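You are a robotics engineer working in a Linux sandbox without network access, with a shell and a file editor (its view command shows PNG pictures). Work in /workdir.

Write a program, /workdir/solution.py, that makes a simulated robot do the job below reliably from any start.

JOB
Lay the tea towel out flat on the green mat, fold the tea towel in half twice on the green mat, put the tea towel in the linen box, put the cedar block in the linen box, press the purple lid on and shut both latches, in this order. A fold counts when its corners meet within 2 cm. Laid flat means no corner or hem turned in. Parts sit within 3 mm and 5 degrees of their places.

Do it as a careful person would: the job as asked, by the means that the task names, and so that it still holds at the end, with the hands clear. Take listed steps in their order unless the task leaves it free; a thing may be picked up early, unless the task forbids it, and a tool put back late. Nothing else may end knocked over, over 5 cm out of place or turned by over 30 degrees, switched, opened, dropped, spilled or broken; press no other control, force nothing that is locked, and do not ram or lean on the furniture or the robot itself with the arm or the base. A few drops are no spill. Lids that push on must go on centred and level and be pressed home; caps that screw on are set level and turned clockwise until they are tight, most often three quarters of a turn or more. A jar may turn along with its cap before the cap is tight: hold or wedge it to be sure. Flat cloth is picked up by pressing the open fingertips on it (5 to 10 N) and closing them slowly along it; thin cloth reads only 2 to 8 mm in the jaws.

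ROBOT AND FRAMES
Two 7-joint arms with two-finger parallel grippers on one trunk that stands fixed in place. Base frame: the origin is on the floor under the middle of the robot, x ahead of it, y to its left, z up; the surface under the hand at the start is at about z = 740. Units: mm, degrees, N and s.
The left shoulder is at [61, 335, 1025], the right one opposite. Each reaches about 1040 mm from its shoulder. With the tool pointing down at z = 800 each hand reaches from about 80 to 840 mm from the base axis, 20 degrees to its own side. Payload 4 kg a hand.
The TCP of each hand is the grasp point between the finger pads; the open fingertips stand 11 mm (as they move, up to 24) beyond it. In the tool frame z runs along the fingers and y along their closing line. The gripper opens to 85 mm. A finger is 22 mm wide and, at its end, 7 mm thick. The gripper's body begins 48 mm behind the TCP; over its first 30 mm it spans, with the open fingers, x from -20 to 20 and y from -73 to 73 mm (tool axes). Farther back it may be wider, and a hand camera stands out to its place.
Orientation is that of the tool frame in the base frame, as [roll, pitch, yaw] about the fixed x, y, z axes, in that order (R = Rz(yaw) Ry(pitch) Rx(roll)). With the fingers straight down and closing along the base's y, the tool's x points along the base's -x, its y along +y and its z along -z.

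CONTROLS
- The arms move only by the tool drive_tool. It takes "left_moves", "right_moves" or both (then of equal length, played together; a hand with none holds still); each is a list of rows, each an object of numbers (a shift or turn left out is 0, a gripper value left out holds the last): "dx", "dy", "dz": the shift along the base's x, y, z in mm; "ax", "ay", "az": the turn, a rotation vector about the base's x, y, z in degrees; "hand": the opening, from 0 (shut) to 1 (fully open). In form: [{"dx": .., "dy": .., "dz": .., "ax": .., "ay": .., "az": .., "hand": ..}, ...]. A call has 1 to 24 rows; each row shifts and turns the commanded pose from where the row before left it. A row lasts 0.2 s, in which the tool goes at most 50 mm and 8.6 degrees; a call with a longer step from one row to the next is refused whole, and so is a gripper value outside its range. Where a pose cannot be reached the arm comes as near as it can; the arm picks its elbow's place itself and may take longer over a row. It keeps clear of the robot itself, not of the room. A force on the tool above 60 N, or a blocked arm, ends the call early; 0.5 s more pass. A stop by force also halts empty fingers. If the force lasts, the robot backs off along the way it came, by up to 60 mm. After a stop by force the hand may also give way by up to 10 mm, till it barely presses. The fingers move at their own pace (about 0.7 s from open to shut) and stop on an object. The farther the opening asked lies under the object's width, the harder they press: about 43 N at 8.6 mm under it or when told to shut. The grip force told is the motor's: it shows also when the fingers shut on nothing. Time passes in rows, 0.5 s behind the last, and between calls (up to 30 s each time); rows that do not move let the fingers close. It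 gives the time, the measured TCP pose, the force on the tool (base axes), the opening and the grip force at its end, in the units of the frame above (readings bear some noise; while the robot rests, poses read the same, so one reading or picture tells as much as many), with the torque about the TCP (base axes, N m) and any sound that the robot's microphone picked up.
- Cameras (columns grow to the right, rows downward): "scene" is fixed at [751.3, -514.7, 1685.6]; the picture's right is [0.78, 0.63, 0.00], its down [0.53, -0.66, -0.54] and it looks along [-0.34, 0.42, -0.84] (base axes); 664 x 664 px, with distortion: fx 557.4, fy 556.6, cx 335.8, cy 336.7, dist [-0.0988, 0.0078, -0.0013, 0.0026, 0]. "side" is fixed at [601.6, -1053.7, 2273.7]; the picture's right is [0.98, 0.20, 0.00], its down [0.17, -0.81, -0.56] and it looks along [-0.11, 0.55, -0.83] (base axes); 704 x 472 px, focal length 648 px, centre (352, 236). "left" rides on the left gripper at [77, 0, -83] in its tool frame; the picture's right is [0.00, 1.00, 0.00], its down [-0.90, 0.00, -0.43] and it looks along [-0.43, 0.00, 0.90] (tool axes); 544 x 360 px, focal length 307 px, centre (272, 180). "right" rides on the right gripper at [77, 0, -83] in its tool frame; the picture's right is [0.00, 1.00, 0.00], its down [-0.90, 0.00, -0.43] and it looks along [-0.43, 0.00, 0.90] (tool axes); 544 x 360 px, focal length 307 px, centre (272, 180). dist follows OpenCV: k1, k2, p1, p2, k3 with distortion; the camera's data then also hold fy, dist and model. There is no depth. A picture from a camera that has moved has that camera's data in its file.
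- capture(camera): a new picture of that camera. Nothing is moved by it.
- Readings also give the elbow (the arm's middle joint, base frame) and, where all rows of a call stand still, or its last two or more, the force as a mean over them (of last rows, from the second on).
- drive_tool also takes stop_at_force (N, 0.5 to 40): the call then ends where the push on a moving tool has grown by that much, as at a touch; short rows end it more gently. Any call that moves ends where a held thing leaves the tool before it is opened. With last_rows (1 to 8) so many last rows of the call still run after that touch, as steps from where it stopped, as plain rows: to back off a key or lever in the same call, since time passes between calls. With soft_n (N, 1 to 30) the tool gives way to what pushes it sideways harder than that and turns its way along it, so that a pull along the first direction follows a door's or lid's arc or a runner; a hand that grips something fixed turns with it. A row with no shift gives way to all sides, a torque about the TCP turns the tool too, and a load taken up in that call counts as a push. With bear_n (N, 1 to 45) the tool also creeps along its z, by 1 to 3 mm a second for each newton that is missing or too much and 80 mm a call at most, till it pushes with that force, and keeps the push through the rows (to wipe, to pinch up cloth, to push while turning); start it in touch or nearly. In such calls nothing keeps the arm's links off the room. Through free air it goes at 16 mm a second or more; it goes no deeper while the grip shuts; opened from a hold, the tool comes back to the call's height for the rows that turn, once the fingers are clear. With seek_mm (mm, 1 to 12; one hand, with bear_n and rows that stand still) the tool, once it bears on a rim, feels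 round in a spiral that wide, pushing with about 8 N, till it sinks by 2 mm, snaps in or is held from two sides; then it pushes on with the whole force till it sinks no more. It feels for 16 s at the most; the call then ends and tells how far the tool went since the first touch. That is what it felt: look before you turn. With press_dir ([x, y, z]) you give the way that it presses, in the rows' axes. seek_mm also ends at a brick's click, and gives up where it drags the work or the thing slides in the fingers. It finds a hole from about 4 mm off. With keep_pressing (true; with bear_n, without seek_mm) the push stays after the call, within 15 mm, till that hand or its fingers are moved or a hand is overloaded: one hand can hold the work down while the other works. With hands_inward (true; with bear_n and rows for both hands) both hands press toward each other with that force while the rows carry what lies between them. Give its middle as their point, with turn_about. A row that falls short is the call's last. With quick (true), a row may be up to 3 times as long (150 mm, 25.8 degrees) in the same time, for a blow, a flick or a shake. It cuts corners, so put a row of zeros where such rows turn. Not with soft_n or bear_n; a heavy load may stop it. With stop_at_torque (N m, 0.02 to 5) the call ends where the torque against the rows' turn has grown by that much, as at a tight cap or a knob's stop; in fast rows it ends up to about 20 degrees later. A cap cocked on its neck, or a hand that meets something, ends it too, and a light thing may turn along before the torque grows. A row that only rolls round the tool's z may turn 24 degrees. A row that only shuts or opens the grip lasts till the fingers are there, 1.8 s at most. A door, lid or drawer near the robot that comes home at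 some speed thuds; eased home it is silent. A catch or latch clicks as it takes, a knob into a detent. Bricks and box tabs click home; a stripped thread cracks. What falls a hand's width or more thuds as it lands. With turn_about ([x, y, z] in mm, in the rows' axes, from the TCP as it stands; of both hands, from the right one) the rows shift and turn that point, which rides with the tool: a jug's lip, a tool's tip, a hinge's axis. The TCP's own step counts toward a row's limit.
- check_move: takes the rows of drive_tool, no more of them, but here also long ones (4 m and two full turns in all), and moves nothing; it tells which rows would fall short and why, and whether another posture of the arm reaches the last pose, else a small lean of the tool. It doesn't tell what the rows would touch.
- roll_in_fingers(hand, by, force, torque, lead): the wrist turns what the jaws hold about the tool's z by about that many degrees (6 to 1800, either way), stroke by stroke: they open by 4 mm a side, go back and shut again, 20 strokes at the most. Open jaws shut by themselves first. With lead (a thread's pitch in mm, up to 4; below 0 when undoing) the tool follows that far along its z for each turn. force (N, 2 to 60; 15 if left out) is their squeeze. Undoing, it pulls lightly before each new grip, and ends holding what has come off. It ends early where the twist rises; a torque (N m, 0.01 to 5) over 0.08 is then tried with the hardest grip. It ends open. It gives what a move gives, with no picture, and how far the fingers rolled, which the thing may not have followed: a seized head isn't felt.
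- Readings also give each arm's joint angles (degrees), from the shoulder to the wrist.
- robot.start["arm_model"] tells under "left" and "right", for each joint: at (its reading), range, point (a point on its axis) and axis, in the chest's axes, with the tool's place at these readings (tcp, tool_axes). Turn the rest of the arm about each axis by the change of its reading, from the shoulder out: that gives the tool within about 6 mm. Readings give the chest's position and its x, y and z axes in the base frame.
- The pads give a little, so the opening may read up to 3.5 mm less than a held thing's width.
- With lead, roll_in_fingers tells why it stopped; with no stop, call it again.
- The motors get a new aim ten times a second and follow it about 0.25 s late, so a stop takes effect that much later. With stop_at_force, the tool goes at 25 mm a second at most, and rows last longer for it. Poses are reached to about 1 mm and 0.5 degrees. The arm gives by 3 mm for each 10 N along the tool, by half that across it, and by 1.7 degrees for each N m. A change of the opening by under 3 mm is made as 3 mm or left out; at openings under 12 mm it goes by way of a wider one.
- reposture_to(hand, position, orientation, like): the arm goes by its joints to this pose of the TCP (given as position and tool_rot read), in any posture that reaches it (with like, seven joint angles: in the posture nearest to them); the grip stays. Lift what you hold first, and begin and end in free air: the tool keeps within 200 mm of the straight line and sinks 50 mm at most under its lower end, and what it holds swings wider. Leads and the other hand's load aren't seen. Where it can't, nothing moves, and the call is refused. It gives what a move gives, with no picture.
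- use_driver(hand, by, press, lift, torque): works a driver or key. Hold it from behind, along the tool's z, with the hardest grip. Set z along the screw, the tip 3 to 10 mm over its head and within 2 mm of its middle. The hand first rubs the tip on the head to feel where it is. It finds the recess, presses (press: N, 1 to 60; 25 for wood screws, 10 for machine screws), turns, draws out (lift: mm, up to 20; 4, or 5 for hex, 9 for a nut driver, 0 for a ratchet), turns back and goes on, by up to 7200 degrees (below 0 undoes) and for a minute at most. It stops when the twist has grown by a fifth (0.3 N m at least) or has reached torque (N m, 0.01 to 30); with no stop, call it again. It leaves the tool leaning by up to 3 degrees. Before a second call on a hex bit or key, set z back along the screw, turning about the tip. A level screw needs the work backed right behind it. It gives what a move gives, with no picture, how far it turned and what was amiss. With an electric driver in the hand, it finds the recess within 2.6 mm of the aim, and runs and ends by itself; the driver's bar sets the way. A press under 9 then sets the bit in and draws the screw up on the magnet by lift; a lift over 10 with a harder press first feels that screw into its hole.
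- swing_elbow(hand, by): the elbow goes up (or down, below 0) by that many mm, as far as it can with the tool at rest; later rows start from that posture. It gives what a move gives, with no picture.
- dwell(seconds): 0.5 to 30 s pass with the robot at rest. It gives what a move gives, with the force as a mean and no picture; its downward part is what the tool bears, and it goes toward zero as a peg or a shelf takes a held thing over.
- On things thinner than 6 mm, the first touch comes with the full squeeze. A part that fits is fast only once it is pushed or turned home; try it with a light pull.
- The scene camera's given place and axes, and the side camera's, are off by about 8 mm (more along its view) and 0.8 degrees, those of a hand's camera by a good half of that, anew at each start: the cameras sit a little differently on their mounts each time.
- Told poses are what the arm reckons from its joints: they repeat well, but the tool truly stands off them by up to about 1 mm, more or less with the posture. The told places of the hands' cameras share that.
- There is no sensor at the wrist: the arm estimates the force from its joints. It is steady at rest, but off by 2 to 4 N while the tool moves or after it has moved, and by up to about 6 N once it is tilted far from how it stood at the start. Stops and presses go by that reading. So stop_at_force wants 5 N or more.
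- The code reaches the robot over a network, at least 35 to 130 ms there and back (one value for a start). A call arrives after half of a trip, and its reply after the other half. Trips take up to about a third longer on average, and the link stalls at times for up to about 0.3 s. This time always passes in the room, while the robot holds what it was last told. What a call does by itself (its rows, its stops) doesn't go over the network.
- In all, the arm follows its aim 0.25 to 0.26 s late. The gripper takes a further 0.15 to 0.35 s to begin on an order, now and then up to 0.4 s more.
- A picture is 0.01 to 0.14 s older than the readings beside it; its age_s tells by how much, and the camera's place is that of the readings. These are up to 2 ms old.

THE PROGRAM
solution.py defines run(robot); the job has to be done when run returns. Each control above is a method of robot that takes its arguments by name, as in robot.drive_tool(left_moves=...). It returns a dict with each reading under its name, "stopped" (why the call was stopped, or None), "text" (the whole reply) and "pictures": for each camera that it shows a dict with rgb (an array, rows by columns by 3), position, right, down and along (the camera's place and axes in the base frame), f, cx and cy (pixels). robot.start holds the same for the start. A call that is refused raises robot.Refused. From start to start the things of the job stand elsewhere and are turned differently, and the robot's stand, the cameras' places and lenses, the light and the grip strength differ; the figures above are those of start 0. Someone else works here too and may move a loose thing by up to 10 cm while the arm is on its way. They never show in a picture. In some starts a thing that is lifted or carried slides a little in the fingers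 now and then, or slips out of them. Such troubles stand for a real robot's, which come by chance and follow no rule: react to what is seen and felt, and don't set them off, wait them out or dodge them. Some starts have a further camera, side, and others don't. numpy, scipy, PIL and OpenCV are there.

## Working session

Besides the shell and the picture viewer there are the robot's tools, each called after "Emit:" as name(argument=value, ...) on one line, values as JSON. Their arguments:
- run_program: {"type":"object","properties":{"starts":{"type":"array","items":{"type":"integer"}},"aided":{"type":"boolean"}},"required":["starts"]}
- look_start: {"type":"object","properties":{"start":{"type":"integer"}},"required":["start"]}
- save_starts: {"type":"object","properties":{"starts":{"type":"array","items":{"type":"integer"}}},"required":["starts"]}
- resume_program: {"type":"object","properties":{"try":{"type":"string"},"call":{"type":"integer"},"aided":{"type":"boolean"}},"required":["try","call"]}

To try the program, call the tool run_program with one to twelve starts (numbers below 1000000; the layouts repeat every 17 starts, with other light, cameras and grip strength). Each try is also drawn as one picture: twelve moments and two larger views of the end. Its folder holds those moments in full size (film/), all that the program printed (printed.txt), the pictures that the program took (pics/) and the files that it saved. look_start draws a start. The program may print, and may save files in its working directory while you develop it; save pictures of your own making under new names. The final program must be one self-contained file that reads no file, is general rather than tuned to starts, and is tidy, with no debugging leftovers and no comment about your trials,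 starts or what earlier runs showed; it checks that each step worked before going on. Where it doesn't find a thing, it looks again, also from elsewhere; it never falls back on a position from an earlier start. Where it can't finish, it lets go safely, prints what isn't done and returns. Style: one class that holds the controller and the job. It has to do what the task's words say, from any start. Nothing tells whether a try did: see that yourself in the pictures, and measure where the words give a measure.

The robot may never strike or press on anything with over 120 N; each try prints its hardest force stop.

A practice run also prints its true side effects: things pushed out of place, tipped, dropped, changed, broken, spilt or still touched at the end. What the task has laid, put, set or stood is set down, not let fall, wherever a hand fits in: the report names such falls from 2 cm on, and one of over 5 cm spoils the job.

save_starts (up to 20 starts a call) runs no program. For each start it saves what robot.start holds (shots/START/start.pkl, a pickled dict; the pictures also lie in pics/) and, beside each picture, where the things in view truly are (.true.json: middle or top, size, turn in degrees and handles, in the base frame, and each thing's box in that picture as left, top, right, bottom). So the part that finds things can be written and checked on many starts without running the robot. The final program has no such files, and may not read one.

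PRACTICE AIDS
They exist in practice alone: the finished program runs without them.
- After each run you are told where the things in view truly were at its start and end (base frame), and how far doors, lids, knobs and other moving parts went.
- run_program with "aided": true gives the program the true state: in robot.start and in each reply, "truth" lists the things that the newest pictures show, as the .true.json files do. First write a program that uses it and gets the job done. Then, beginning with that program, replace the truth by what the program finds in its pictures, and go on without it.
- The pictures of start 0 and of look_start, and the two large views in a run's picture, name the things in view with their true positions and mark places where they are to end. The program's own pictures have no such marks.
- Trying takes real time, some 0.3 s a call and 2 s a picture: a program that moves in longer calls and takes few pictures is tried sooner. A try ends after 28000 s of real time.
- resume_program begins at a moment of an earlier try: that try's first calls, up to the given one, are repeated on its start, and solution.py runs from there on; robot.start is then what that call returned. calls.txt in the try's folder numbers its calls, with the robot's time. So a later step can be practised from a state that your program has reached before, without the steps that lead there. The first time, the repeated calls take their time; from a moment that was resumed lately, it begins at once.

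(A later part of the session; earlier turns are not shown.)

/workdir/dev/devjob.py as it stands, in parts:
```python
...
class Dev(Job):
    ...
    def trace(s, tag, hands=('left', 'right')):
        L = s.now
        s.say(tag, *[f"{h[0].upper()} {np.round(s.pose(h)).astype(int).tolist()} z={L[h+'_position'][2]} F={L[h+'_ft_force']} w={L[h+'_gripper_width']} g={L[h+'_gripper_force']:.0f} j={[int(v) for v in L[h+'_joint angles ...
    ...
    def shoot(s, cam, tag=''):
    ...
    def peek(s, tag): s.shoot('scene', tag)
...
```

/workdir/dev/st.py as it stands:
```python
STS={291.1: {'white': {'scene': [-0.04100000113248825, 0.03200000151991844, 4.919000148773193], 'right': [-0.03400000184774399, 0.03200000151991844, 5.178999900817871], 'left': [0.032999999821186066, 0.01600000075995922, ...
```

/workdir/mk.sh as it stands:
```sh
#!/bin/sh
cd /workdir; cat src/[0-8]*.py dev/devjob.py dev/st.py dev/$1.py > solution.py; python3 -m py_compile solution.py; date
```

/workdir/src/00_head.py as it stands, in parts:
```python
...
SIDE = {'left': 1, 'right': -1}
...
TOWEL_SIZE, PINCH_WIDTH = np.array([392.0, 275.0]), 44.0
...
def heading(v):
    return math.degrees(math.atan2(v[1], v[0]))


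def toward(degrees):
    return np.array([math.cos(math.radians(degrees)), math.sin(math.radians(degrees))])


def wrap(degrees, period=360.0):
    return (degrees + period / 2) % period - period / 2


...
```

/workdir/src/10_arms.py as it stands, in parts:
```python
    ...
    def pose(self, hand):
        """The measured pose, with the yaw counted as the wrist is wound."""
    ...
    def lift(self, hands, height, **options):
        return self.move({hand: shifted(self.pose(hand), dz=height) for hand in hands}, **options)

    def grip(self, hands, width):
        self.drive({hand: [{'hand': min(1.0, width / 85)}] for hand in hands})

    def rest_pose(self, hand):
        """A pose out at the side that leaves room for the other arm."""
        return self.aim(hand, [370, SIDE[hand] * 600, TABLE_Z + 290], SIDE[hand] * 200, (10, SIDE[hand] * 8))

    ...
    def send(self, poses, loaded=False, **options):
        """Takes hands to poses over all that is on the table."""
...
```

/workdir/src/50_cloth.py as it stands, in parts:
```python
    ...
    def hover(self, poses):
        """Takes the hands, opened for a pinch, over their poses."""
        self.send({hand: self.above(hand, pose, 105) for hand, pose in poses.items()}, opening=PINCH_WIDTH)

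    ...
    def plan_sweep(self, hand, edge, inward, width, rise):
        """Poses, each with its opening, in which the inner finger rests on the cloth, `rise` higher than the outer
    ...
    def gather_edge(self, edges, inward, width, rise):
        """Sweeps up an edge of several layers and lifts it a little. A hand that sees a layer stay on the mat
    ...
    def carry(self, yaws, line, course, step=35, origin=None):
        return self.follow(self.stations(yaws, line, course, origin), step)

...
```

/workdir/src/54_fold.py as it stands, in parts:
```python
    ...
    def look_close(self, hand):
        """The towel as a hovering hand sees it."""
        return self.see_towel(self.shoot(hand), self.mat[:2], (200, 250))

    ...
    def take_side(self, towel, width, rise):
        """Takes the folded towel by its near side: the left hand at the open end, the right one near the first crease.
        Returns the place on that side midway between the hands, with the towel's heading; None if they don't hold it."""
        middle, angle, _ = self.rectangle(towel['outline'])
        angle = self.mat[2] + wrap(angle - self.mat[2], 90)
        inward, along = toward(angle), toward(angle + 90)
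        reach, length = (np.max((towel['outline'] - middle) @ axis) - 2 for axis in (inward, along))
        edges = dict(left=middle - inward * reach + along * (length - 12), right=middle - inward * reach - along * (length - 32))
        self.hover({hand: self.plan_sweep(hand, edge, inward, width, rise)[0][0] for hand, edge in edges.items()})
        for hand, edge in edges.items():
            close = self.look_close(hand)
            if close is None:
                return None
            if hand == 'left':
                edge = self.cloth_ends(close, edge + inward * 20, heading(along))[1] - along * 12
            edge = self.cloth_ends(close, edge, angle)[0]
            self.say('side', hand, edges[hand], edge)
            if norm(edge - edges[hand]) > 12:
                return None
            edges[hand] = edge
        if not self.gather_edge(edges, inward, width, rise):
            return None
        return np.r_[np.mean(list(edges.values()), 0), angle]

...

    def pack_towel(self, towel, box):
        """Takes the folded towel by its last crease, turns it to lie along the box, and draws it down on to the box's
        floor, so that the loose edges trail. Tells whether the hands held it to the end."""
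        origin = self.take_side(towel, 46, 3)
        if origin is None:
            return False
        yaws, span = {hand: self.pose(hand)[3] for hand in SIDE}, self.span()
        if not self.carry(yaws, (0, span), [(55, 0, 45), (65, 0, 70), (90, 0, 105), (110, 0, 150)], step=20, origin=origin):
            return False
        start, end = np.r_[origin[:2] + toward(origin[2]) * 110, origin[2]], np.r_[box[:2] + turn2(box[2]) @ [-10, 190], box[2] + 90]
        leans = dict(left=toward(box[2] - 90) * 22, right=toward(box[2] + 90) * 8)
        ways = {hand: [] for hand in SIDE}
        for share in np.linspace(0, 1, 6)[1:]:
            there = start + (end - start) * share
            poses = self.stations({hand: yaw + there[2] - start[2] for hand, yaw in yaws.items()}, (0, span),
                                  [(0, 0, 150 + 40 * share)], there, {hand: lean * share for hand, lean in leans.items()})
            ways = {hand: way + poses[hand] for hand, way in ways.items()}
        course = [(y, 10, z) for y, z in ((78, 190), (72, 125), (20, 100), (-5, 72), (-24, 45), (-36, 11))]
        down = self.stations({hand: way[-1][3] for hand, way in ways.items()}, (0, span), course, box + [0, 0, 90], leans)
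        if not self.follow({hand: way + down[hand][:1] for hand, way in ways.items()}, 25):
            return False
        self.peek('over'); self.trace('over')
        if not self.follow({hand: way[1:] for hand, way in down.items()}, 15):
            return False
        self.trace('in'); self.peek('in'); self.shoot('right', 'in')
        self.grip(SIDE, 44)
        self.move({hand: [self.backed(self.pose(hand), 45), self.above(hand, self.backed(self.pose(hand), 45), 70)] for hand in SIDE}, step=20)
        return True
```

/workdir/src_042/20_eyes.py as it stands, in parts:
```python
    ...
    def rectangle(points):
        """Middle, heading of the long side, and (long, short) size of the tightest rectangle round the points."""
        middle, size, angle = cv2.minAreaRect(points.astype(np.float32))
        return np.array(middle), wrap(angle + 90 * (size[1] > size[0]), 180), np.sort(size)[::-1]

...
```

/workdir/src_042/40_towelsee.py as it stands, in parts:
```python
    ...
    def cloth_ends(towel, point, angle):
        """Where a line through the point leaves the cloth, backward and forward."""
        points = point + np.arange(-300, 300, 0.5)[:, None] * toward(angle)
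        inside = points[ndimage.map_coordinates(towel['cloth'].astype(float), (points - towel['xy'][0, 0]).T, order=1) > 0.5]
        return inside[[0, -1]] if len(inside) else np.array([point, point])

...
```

```bash
cd /workdir; cut -c1-290 runs/051_start35/log.txt | sed -E 's/j=\[[^]]*\]//g'; python3 dev/t_f.py 051 35 mat_shows,sprung,ironed,look_at_mat,swept,up,over,in,look_at 340 4 resumed
```

```text
[291s 0r] resumed 043_start35:23
[291s 1r] cap 1 left run [[299,110,746],[304,110,744],[581,111,744],[572,113,745]] 0.5 754.0
[297s 11r] cap 2 left look_close [[299,110,746],[304,110,744],[581,111,744],[572,113,745]] 0.5 754.0
[297s 11r] side left [299.3, 99.6] [298.3, 99.1]
[297s 12r] cap 3 right look_close [[299,110,746],[304,110,744],[581,111,744],[572,113,745]] 0.5 754.0
[297s 13r] side right [300.7, -55.6] [302.2, -55.6]
[305s 47r] swept L [344,99,768,90,4,0] z=768.5 F=[-6.5,-0.3,14.7] w=3.2 g=43  R [349,-54,768,-269,5,0] z=768.2 F=[-5.2,0.0,10.2] w=3.6 g=15  
[306s 57r] cap 4 left mat_shows [[358,110,786],[360,109,770],[581,111,744],[570,113,745]] 0.4 802.0
[306s 58r] cap 5 right mat_shows [[358,110,786],[360,109,770],[581,111,744],[570,113,745]] 0.4 802.0
[313s 99r] cap 6 scene sprung [[559,112,767],[546,100,767],[581,111,744],[569,113,745]] 0.3 782.0
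[321s 125r] STEP F2 True
[325s 131r] cap 7 left look_at_mat [[587,108,756],[563,98,761],[581,111,744],[569,113,745]] 0.3 776.0
[325s 131r] RES2 [26.0, 12.2, 18.7, 22.2, 26.0] [517.1, 14.4] 89.4 [202.2, 152.6] 29575.0
[330s 138r] cap 8 left look_close [[587,108,756],[563,98,761],[581,111,744],[569,113,745]] 0.3 776.0
[330s 139r] side left [443.7, 102.2] [440.2, 106.3]
[330s 140r] cap 9 right look_close [[587,108,756],[563,98,761],[581,111,744],[569,113,745]] 0.3 776.0
[330s 140r] side right [442.2, -52.0] [441.7, -52.0]
[338s 182r] swept L [476,105,770,90,8,0] z=769.7 F=[-2.7,0.4,10.1] w=10.4 g=38  R [477,-51,770,-271,8,0] z=769.5 F=[-0.7,0.4,7.7] w=3.6 g=43  
[340s 191r] cap 10 left mat_shows [[593,105,752],[569,100,759],[584,109,744],[572,110,745]] 0.2 802.0
[340s 192r] cap 11 right mat_shows [[593,105,752],[569,100,759],[584,109,744],[572,110,745]] 0.2 802.0
[348s 245r] cap 12 scene over [[456,-191,789],[391,-225,851],[400,-233,802],[456,-201,793]] 0.1 963.0
[348s 245r] over L [388,-230,955,180,0,-22] z=955.2 F=[1.4,1.5,0.7] w=2.8 g=5  R [546,-243,956,-180,0,8] z=956.5 F=[-0.8,2.4,0.1] w=3.2 g=43  
[352s 275r] in L [387,-344,777,180,0,-22] z=777.4 F=[1.1,1.5,4.1] w=2.8 g=5  R [547,-357,778,-180,0,8] z=778.5 F=[-1.4,0.7,1.1] w=3.2 g=43  
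[352s 276r] cap 13 scene in [[444,-239,779],[384,-291,749],[394,-263,744],[449,-232,763]] 0.2 786.0
[352s 278r] cap 14 right in [[444,-239,779],[384,-291,749],[394,-263,744],[449,-232,763]] 0.2 786.0
[356s 299r] STEP IN True
[362s 312r] cap 15 right look_at [[455,-245,778],[391,-274,750],[405,-253,744],[458,-235,761]] 0.2 784.0
[362s 312r] RES3 [70.3, 56.0, 10.4, 25.2, 77.5]
```

View /workdir/v/a.png

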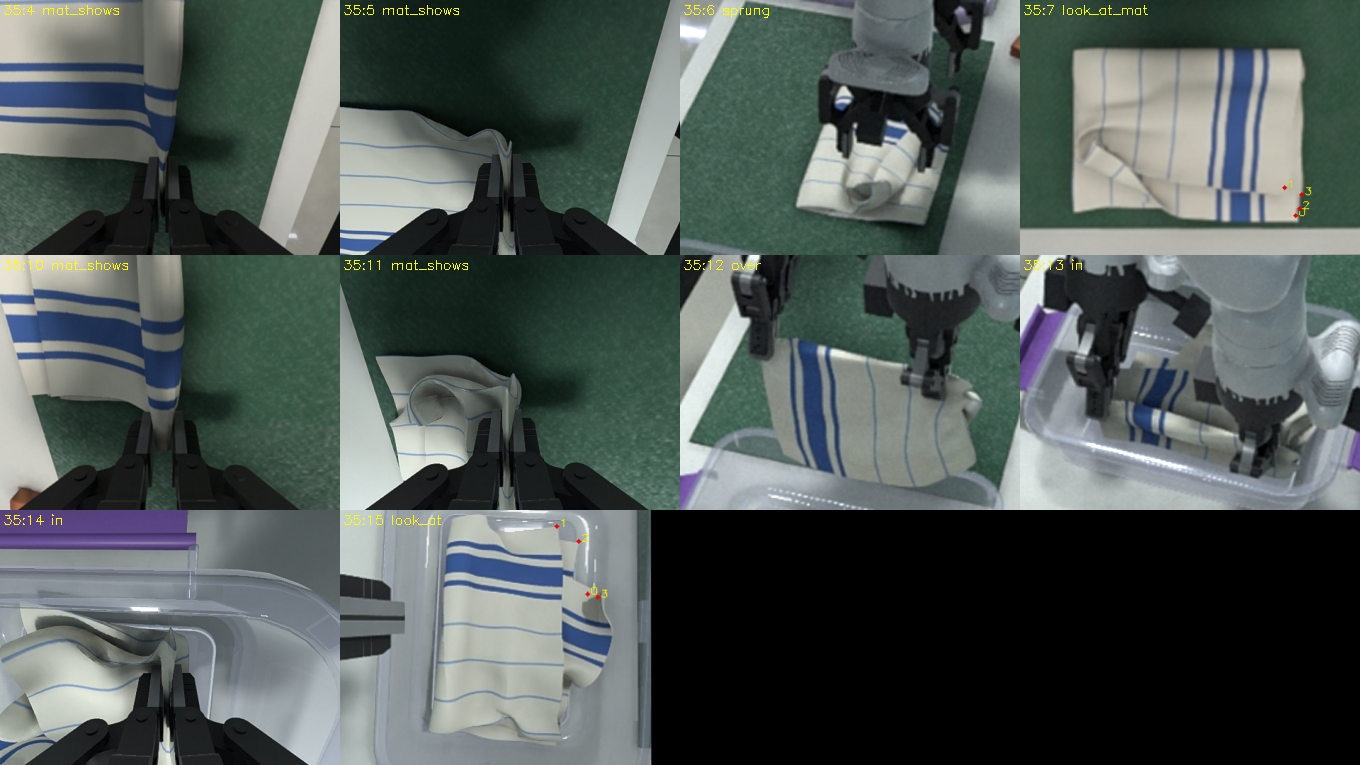

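```bash
cd /workdir
python3 - <<'E'
p='/workdir/src/54_fold.py'; t=open(p).read()
t=t.replace("along * (length - 32))","along * (length - 11))")
t=t.replace("""            if hand == 'left':
                edge = self.cloth_ends(close, edge + inward * 20, heading(along))[1] - along * 12
""","""            end = self.cloth_ends(close, edge + inward * 25, heading(along))[int(hand == 'left')]
            edge = end - SIDE[hand] * along * 11
""")
old=t[t.index("    def pack_towel("):]
new='''    def pack_towel(self, towel, box):
        """Takes the folded towel by its first crease, from which all layers hang, and draws it down on to the box's
        floor, so that the loose edges trail. Tells whether the hand held it to the end."""
        hand, width = 'right', 52
        middle, angle, size = self.rectangle(towel['outline'])
        angle = self.mat[2] + 90 + wrap(angle - self.mat[2] - 90, 90)
        inward, edge = toward(angle), middle - toward(angle) * (size[0] / 2 - 2)
        self.send({'left': self.rest_pose('left')})
        self.hover({hand: self.plan_sweep(hand, edge, inward, width, 3.5)[0][0]})
        close = self.look_close(hand)
        if close is None:
            return False
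        edge = self.cloth_ends(close, edge, angle)[0]
        if not self.gather_edge({hand: edge}, inward, width, 3.5):
            return False
        length = TOWEL_SIZE[0] / 2 - width + 8

        def arc(foot, degrees):
            return [(foot + length * toward(a)[0], 0, 9 + length * toward(a)[1]) for a in degrees]

        yaw = self.pose(hand)[3]
        if not self.carry({hand: yaw}, (0, 0), arc(0, (15, 35, 55, 80)) + [(20, 0, length + 100)], 25,
                          np.r_[edge + inward * TOWEL_SIZE[0] / 2, angle + 180]):
            return False
        self.peek('up')
        yaws = {hand: yaw + box[2] + 90 - angle}
        if not self.carry(yaws, (0, 0), [(-95, 0, length + 100)], 30, box):
            return False
        self.peek('over')
        if not self.carry(yaws, (0, 0), [(-102, 0, length + 18), (-55, 0, length + 2)] + arc(-88, (62, 45, 28, 12, 1)), 18, box):
            return False
        self.trace('in'); self.peek('in'); self.shoot('right', 'in')
        self.grip([hand], 50)
        self.lift([hand], 110, step=20)
        return True
'''
t=t.replace(old,new); open(p,'w').write(t)
E
./mk.sh e48
```

```text
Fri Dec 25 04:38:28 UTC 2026
```

Emit:
resume_program(try="043_start35", call=136, aided=true)

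```text
start 35: the program ran to its end; ended at 361 s after 40 calls; force stops 0; side effects: none; picture: runs/052_start35/film.png
truly, at the start (base frame, mm): tea towel middle [680.0, -32.0, 763.0], its own corners [[689.0, 81.0, 742.0], [627.0, -49.0, 741.0], [682.0, -138.0, 741.0], [767.0, 14.0, 742.0]], 20% lying open; green mat top [440.0, 30.0, 743.0], turned -90.0 degrees; linen box top [475.0, -318.0, 744.0], turned -180.0 degrees; cedar block middle [641.0, 254.0, 749.0], turned -107.0 degrees; linen box lid middle [440.0, 388.0, 749.0], turned -180.0 degrees; linen box middle [475.0, -318.0, 775.0], turned -180.0 degrees; linen box right latch middle [312.0, -318.0, 784.0], turned to 118.0 degrees (shut 0.0, open 120.0); linen box left latch middle [639.0, -318.0, 784.0], turned to 118.0 degrees (shut 0.0, open 120.0); tennis ball middle [700.0, -206.0, 778.0], turned 95.0 degrees; ball dish middle [700.0, -206.0, 755.0], turned -85.0 degrees
truly, at the end (base frame, mm): tea towel middle [499.0, -323.0, 759.0], its own corners [[474.0, -234.0, 746.0], [463.0, -247.0, 756.0], [462.0, -270.0, 744.0], [474.0, -255.0, 744.0]], 18% lying open; green mat top [440.0, 30.0, 743.0], turned -90.0 degrees; linen box top [475.0, -318.0, 744.0], turned -180.0 degrees; cedar block middle [641.0, 254.0, 749.0], turned -107.0 degrees; linen box lid middle [440.0, 388.0, 749.0], turned -180.0 degrees; linen box middle [475.0, -318.0, 775.0], turned -180.0 degrees; linen box left latch middle [639.0, -318.0, 784.0], turned to 118.2 degrees (shut 0.0, open 120.0); linen box right latch middle [312.0, -318.0, 784.0], turned to 118.2 degrees (shut 0.0, open 120.0); pawn middle [445.0, 777.0, 760.0], turned -83.0 degrees; tennis ball middle [700.0, -206.0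, 778.0], turned 95.0 degrees; die middle [502.0, 777.0, 751.0], turned -85.0 degrees; pawn middle [445.0, 833.0, 760.0], turned -97.0 degrees; ball dish middle [700.0, -206.0, 755.0], turned -85.0 degrees; dice shaker middle [565.0, 777.0, 760.0], turned -87.0 degrees; counter tub middle [502.0, 833.0, 757.0], turned -92.0 degrees; yellow t-shirt middle [775.0, -584.0, 776.0], its own corners (two of the hem, then the upper outer ends) [[706.0, -586.0, 745.0], [763.0, -584.0, 745.0], [803.0, -681.0, 745.0], [714.0, -505.0, 750.0]], the middle of its top edge [882.0, -599.0, 746.0], 21% lying open
truly, parts that move: linen box right latch turns from 0 (shut) to 120 (open) degrees: 118 at the start, 118 to 118.2 on the way, 118.2 at the end; linen box left latch turns from 0 (shut) to 120 (open) degrees: 118 at the start, 118 to 118.2 on the way, 118.2 at the end
```

```bash
cd /workdir; cut -c1-290 runs/052_start35/log.txt | sed -E 's/j=\[[^]]*\]//g'; python3 dev/t_f.py 052 35 mat_shows,sprung,ironed,look_at_mat,swept,up,over,in,look_at 300 5 resumed
```

```text
[291s 0r] resumed 043_start35:23
[291s 1r] cap 1 left run [[299,110,746],[304,110,744],[581,111,744],[572,113,745]] 0.5 754.0
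[296s 8r] cap 2 left look_close [[299,110,746],[304,110,744],[581,111,744],[572,113,745]] 0.5 754.0
[296s 8r] side left [299.3, 99.6] [298.3, 100.1]
[296s 9r] cap 3 right look_close [[299,110,746],[304,110,744],[581,111,744],[572,113,745]] 0.5 754.0
[296s 9r] side right [300.9, -76.6] [302.4, -72.6]
[304s 47r] swept L [345,99,769,91,5,0] z=768.8 F=[-5.3,-1.8,12.1] w=7.2 g=8  R [350,-70,768,-270,5,0] z=768.5 F=[-3.8,2.0,8.5] w=3.2 g=43  
[305s 60r] cap 4 left mat_shows [[359,110,782],[360,107,769],[580,111,744],[571,112,745]] 0.4 801.0
[305s 61r] cap 5 right mat_shows [[359,110,782],[360,107,769],[580,111,744],[571,112,745]] 0.4 801.0
[313s 113r] cap 6 scene sprung [[539,113,759],[511,108,762],[580,111,744],[574,110,746]] 0.2 779.0
[320s 135r] STEP F2 True
[324s 141r] cap 7 left look_at_mat [[594,113,752],[551,119,763],[580,111,744],[574,111,746]] 0.3 771.0
[324s 141r] RES2 [43.4, 6.0, 20.1, 30.1, 43.4] [526.1, 14.9] -87.7 [209.7, 150.4] 29019.0
[332s 152r] cap 8 right look_close [[594,113,752],[551,119,763],[580,111,744],[574,111,746]] 0.3 771.0
[342s 182r] swept R [530,-46,769,-178,0,10] z=768.8 F=[-0.1,-3.6,6.0] w=7.2 g=36  
[343s 189r] cap 9 right mat_shows [[595,115,752],[557,120,760],[580,112,744],[574,112,746]] 0.2 804.0
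[346s 215r] cap 10 scene up [[567,114,824],[539,103,831],[561,88,824],[560,90,828]] 0.1 1025.0
[350s 253r] cap 11 scene over [[430,-302,824],[400,-306,832],[421,-325,825],[421,-324,829]] 0.0 1025.0
[355s 303r] in L [370,600,1030,200,10,8] z=1029.7 F=[-0.9,-1.8,-2.0] w=85.2 g=0  R [542,-318,779,-180,0,0] z=779.2 F=[-0.3,1.5,5.8] w=5.2 g=28  
[355s 305r] cap 12 scene in [[473,-234,745],[462,-250,765],[462,-270,744],[473,-255,744]] 0.2 788.0
[355s 307r] cap 13 right in [[473,-234,745],[462,-250,765],[462,-270,744],[473,-255,744]] 0.2 788.0
[358s 329r] STEP IN True
[361s 336r] cap 14 right look_at [[474,-234,746],[463,-247,756],[462,-270,744],[474,-255,744]] 0.2 805.0
[361s 336r] RES3 [17.0, 19.2, 21.0, 23.0, 37.9]
```

View /workdir/v/a.png

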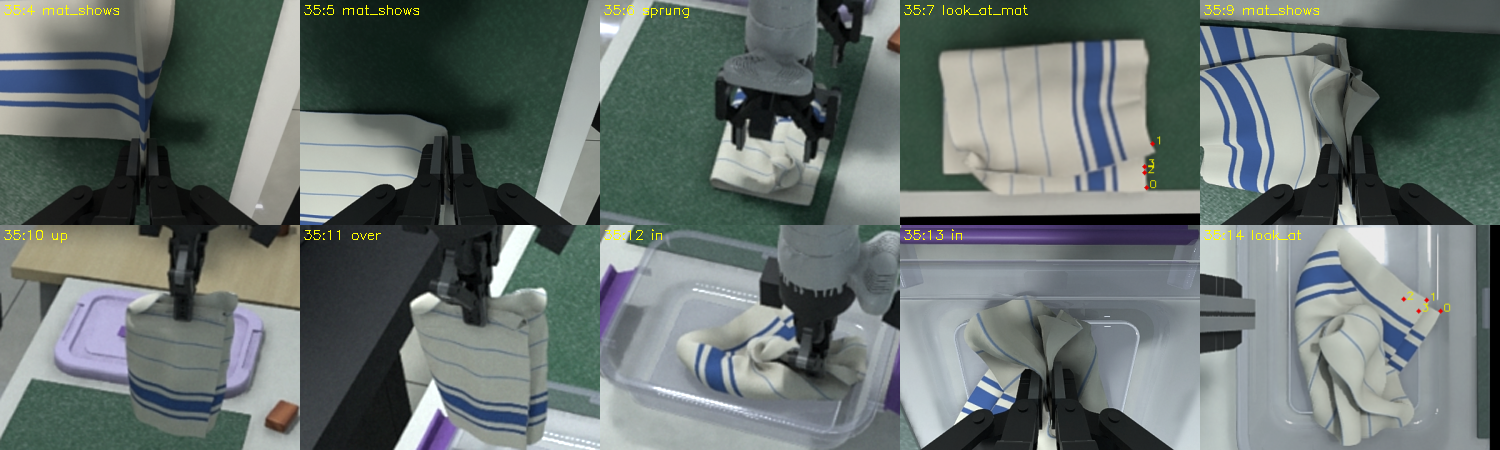

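```bash
cd /workdir && ls && wc -l src/*.py dev/devjob.py && cat mk.sh
```

```text
__pycache__
dev
mk.sh
pics
runs
shots
show_starts.py
solution.py
src
src_038
src_042
start0
v
vis.py
   96 src/00_head.py
  152 src/10_arms.py
  133 src/20_eyes.py
   79 src/30_mat.py
  116 src/40_towelsee.py
  190 src/50_cloth.py
  249 src/52_spread.py
  119 src/54_fold.py
  136 src/60_things.py
   71 src/70_pack.py
  186 src/75_lid.py
   52 dev/devjob.py
 1579 total
#!/bin/sh
cd /workdir; cat src/[0-8]*.py dev/devjob.py dev/st.py dev/$1.py > solution.py; python3 -m py_compile solution.py; date
```

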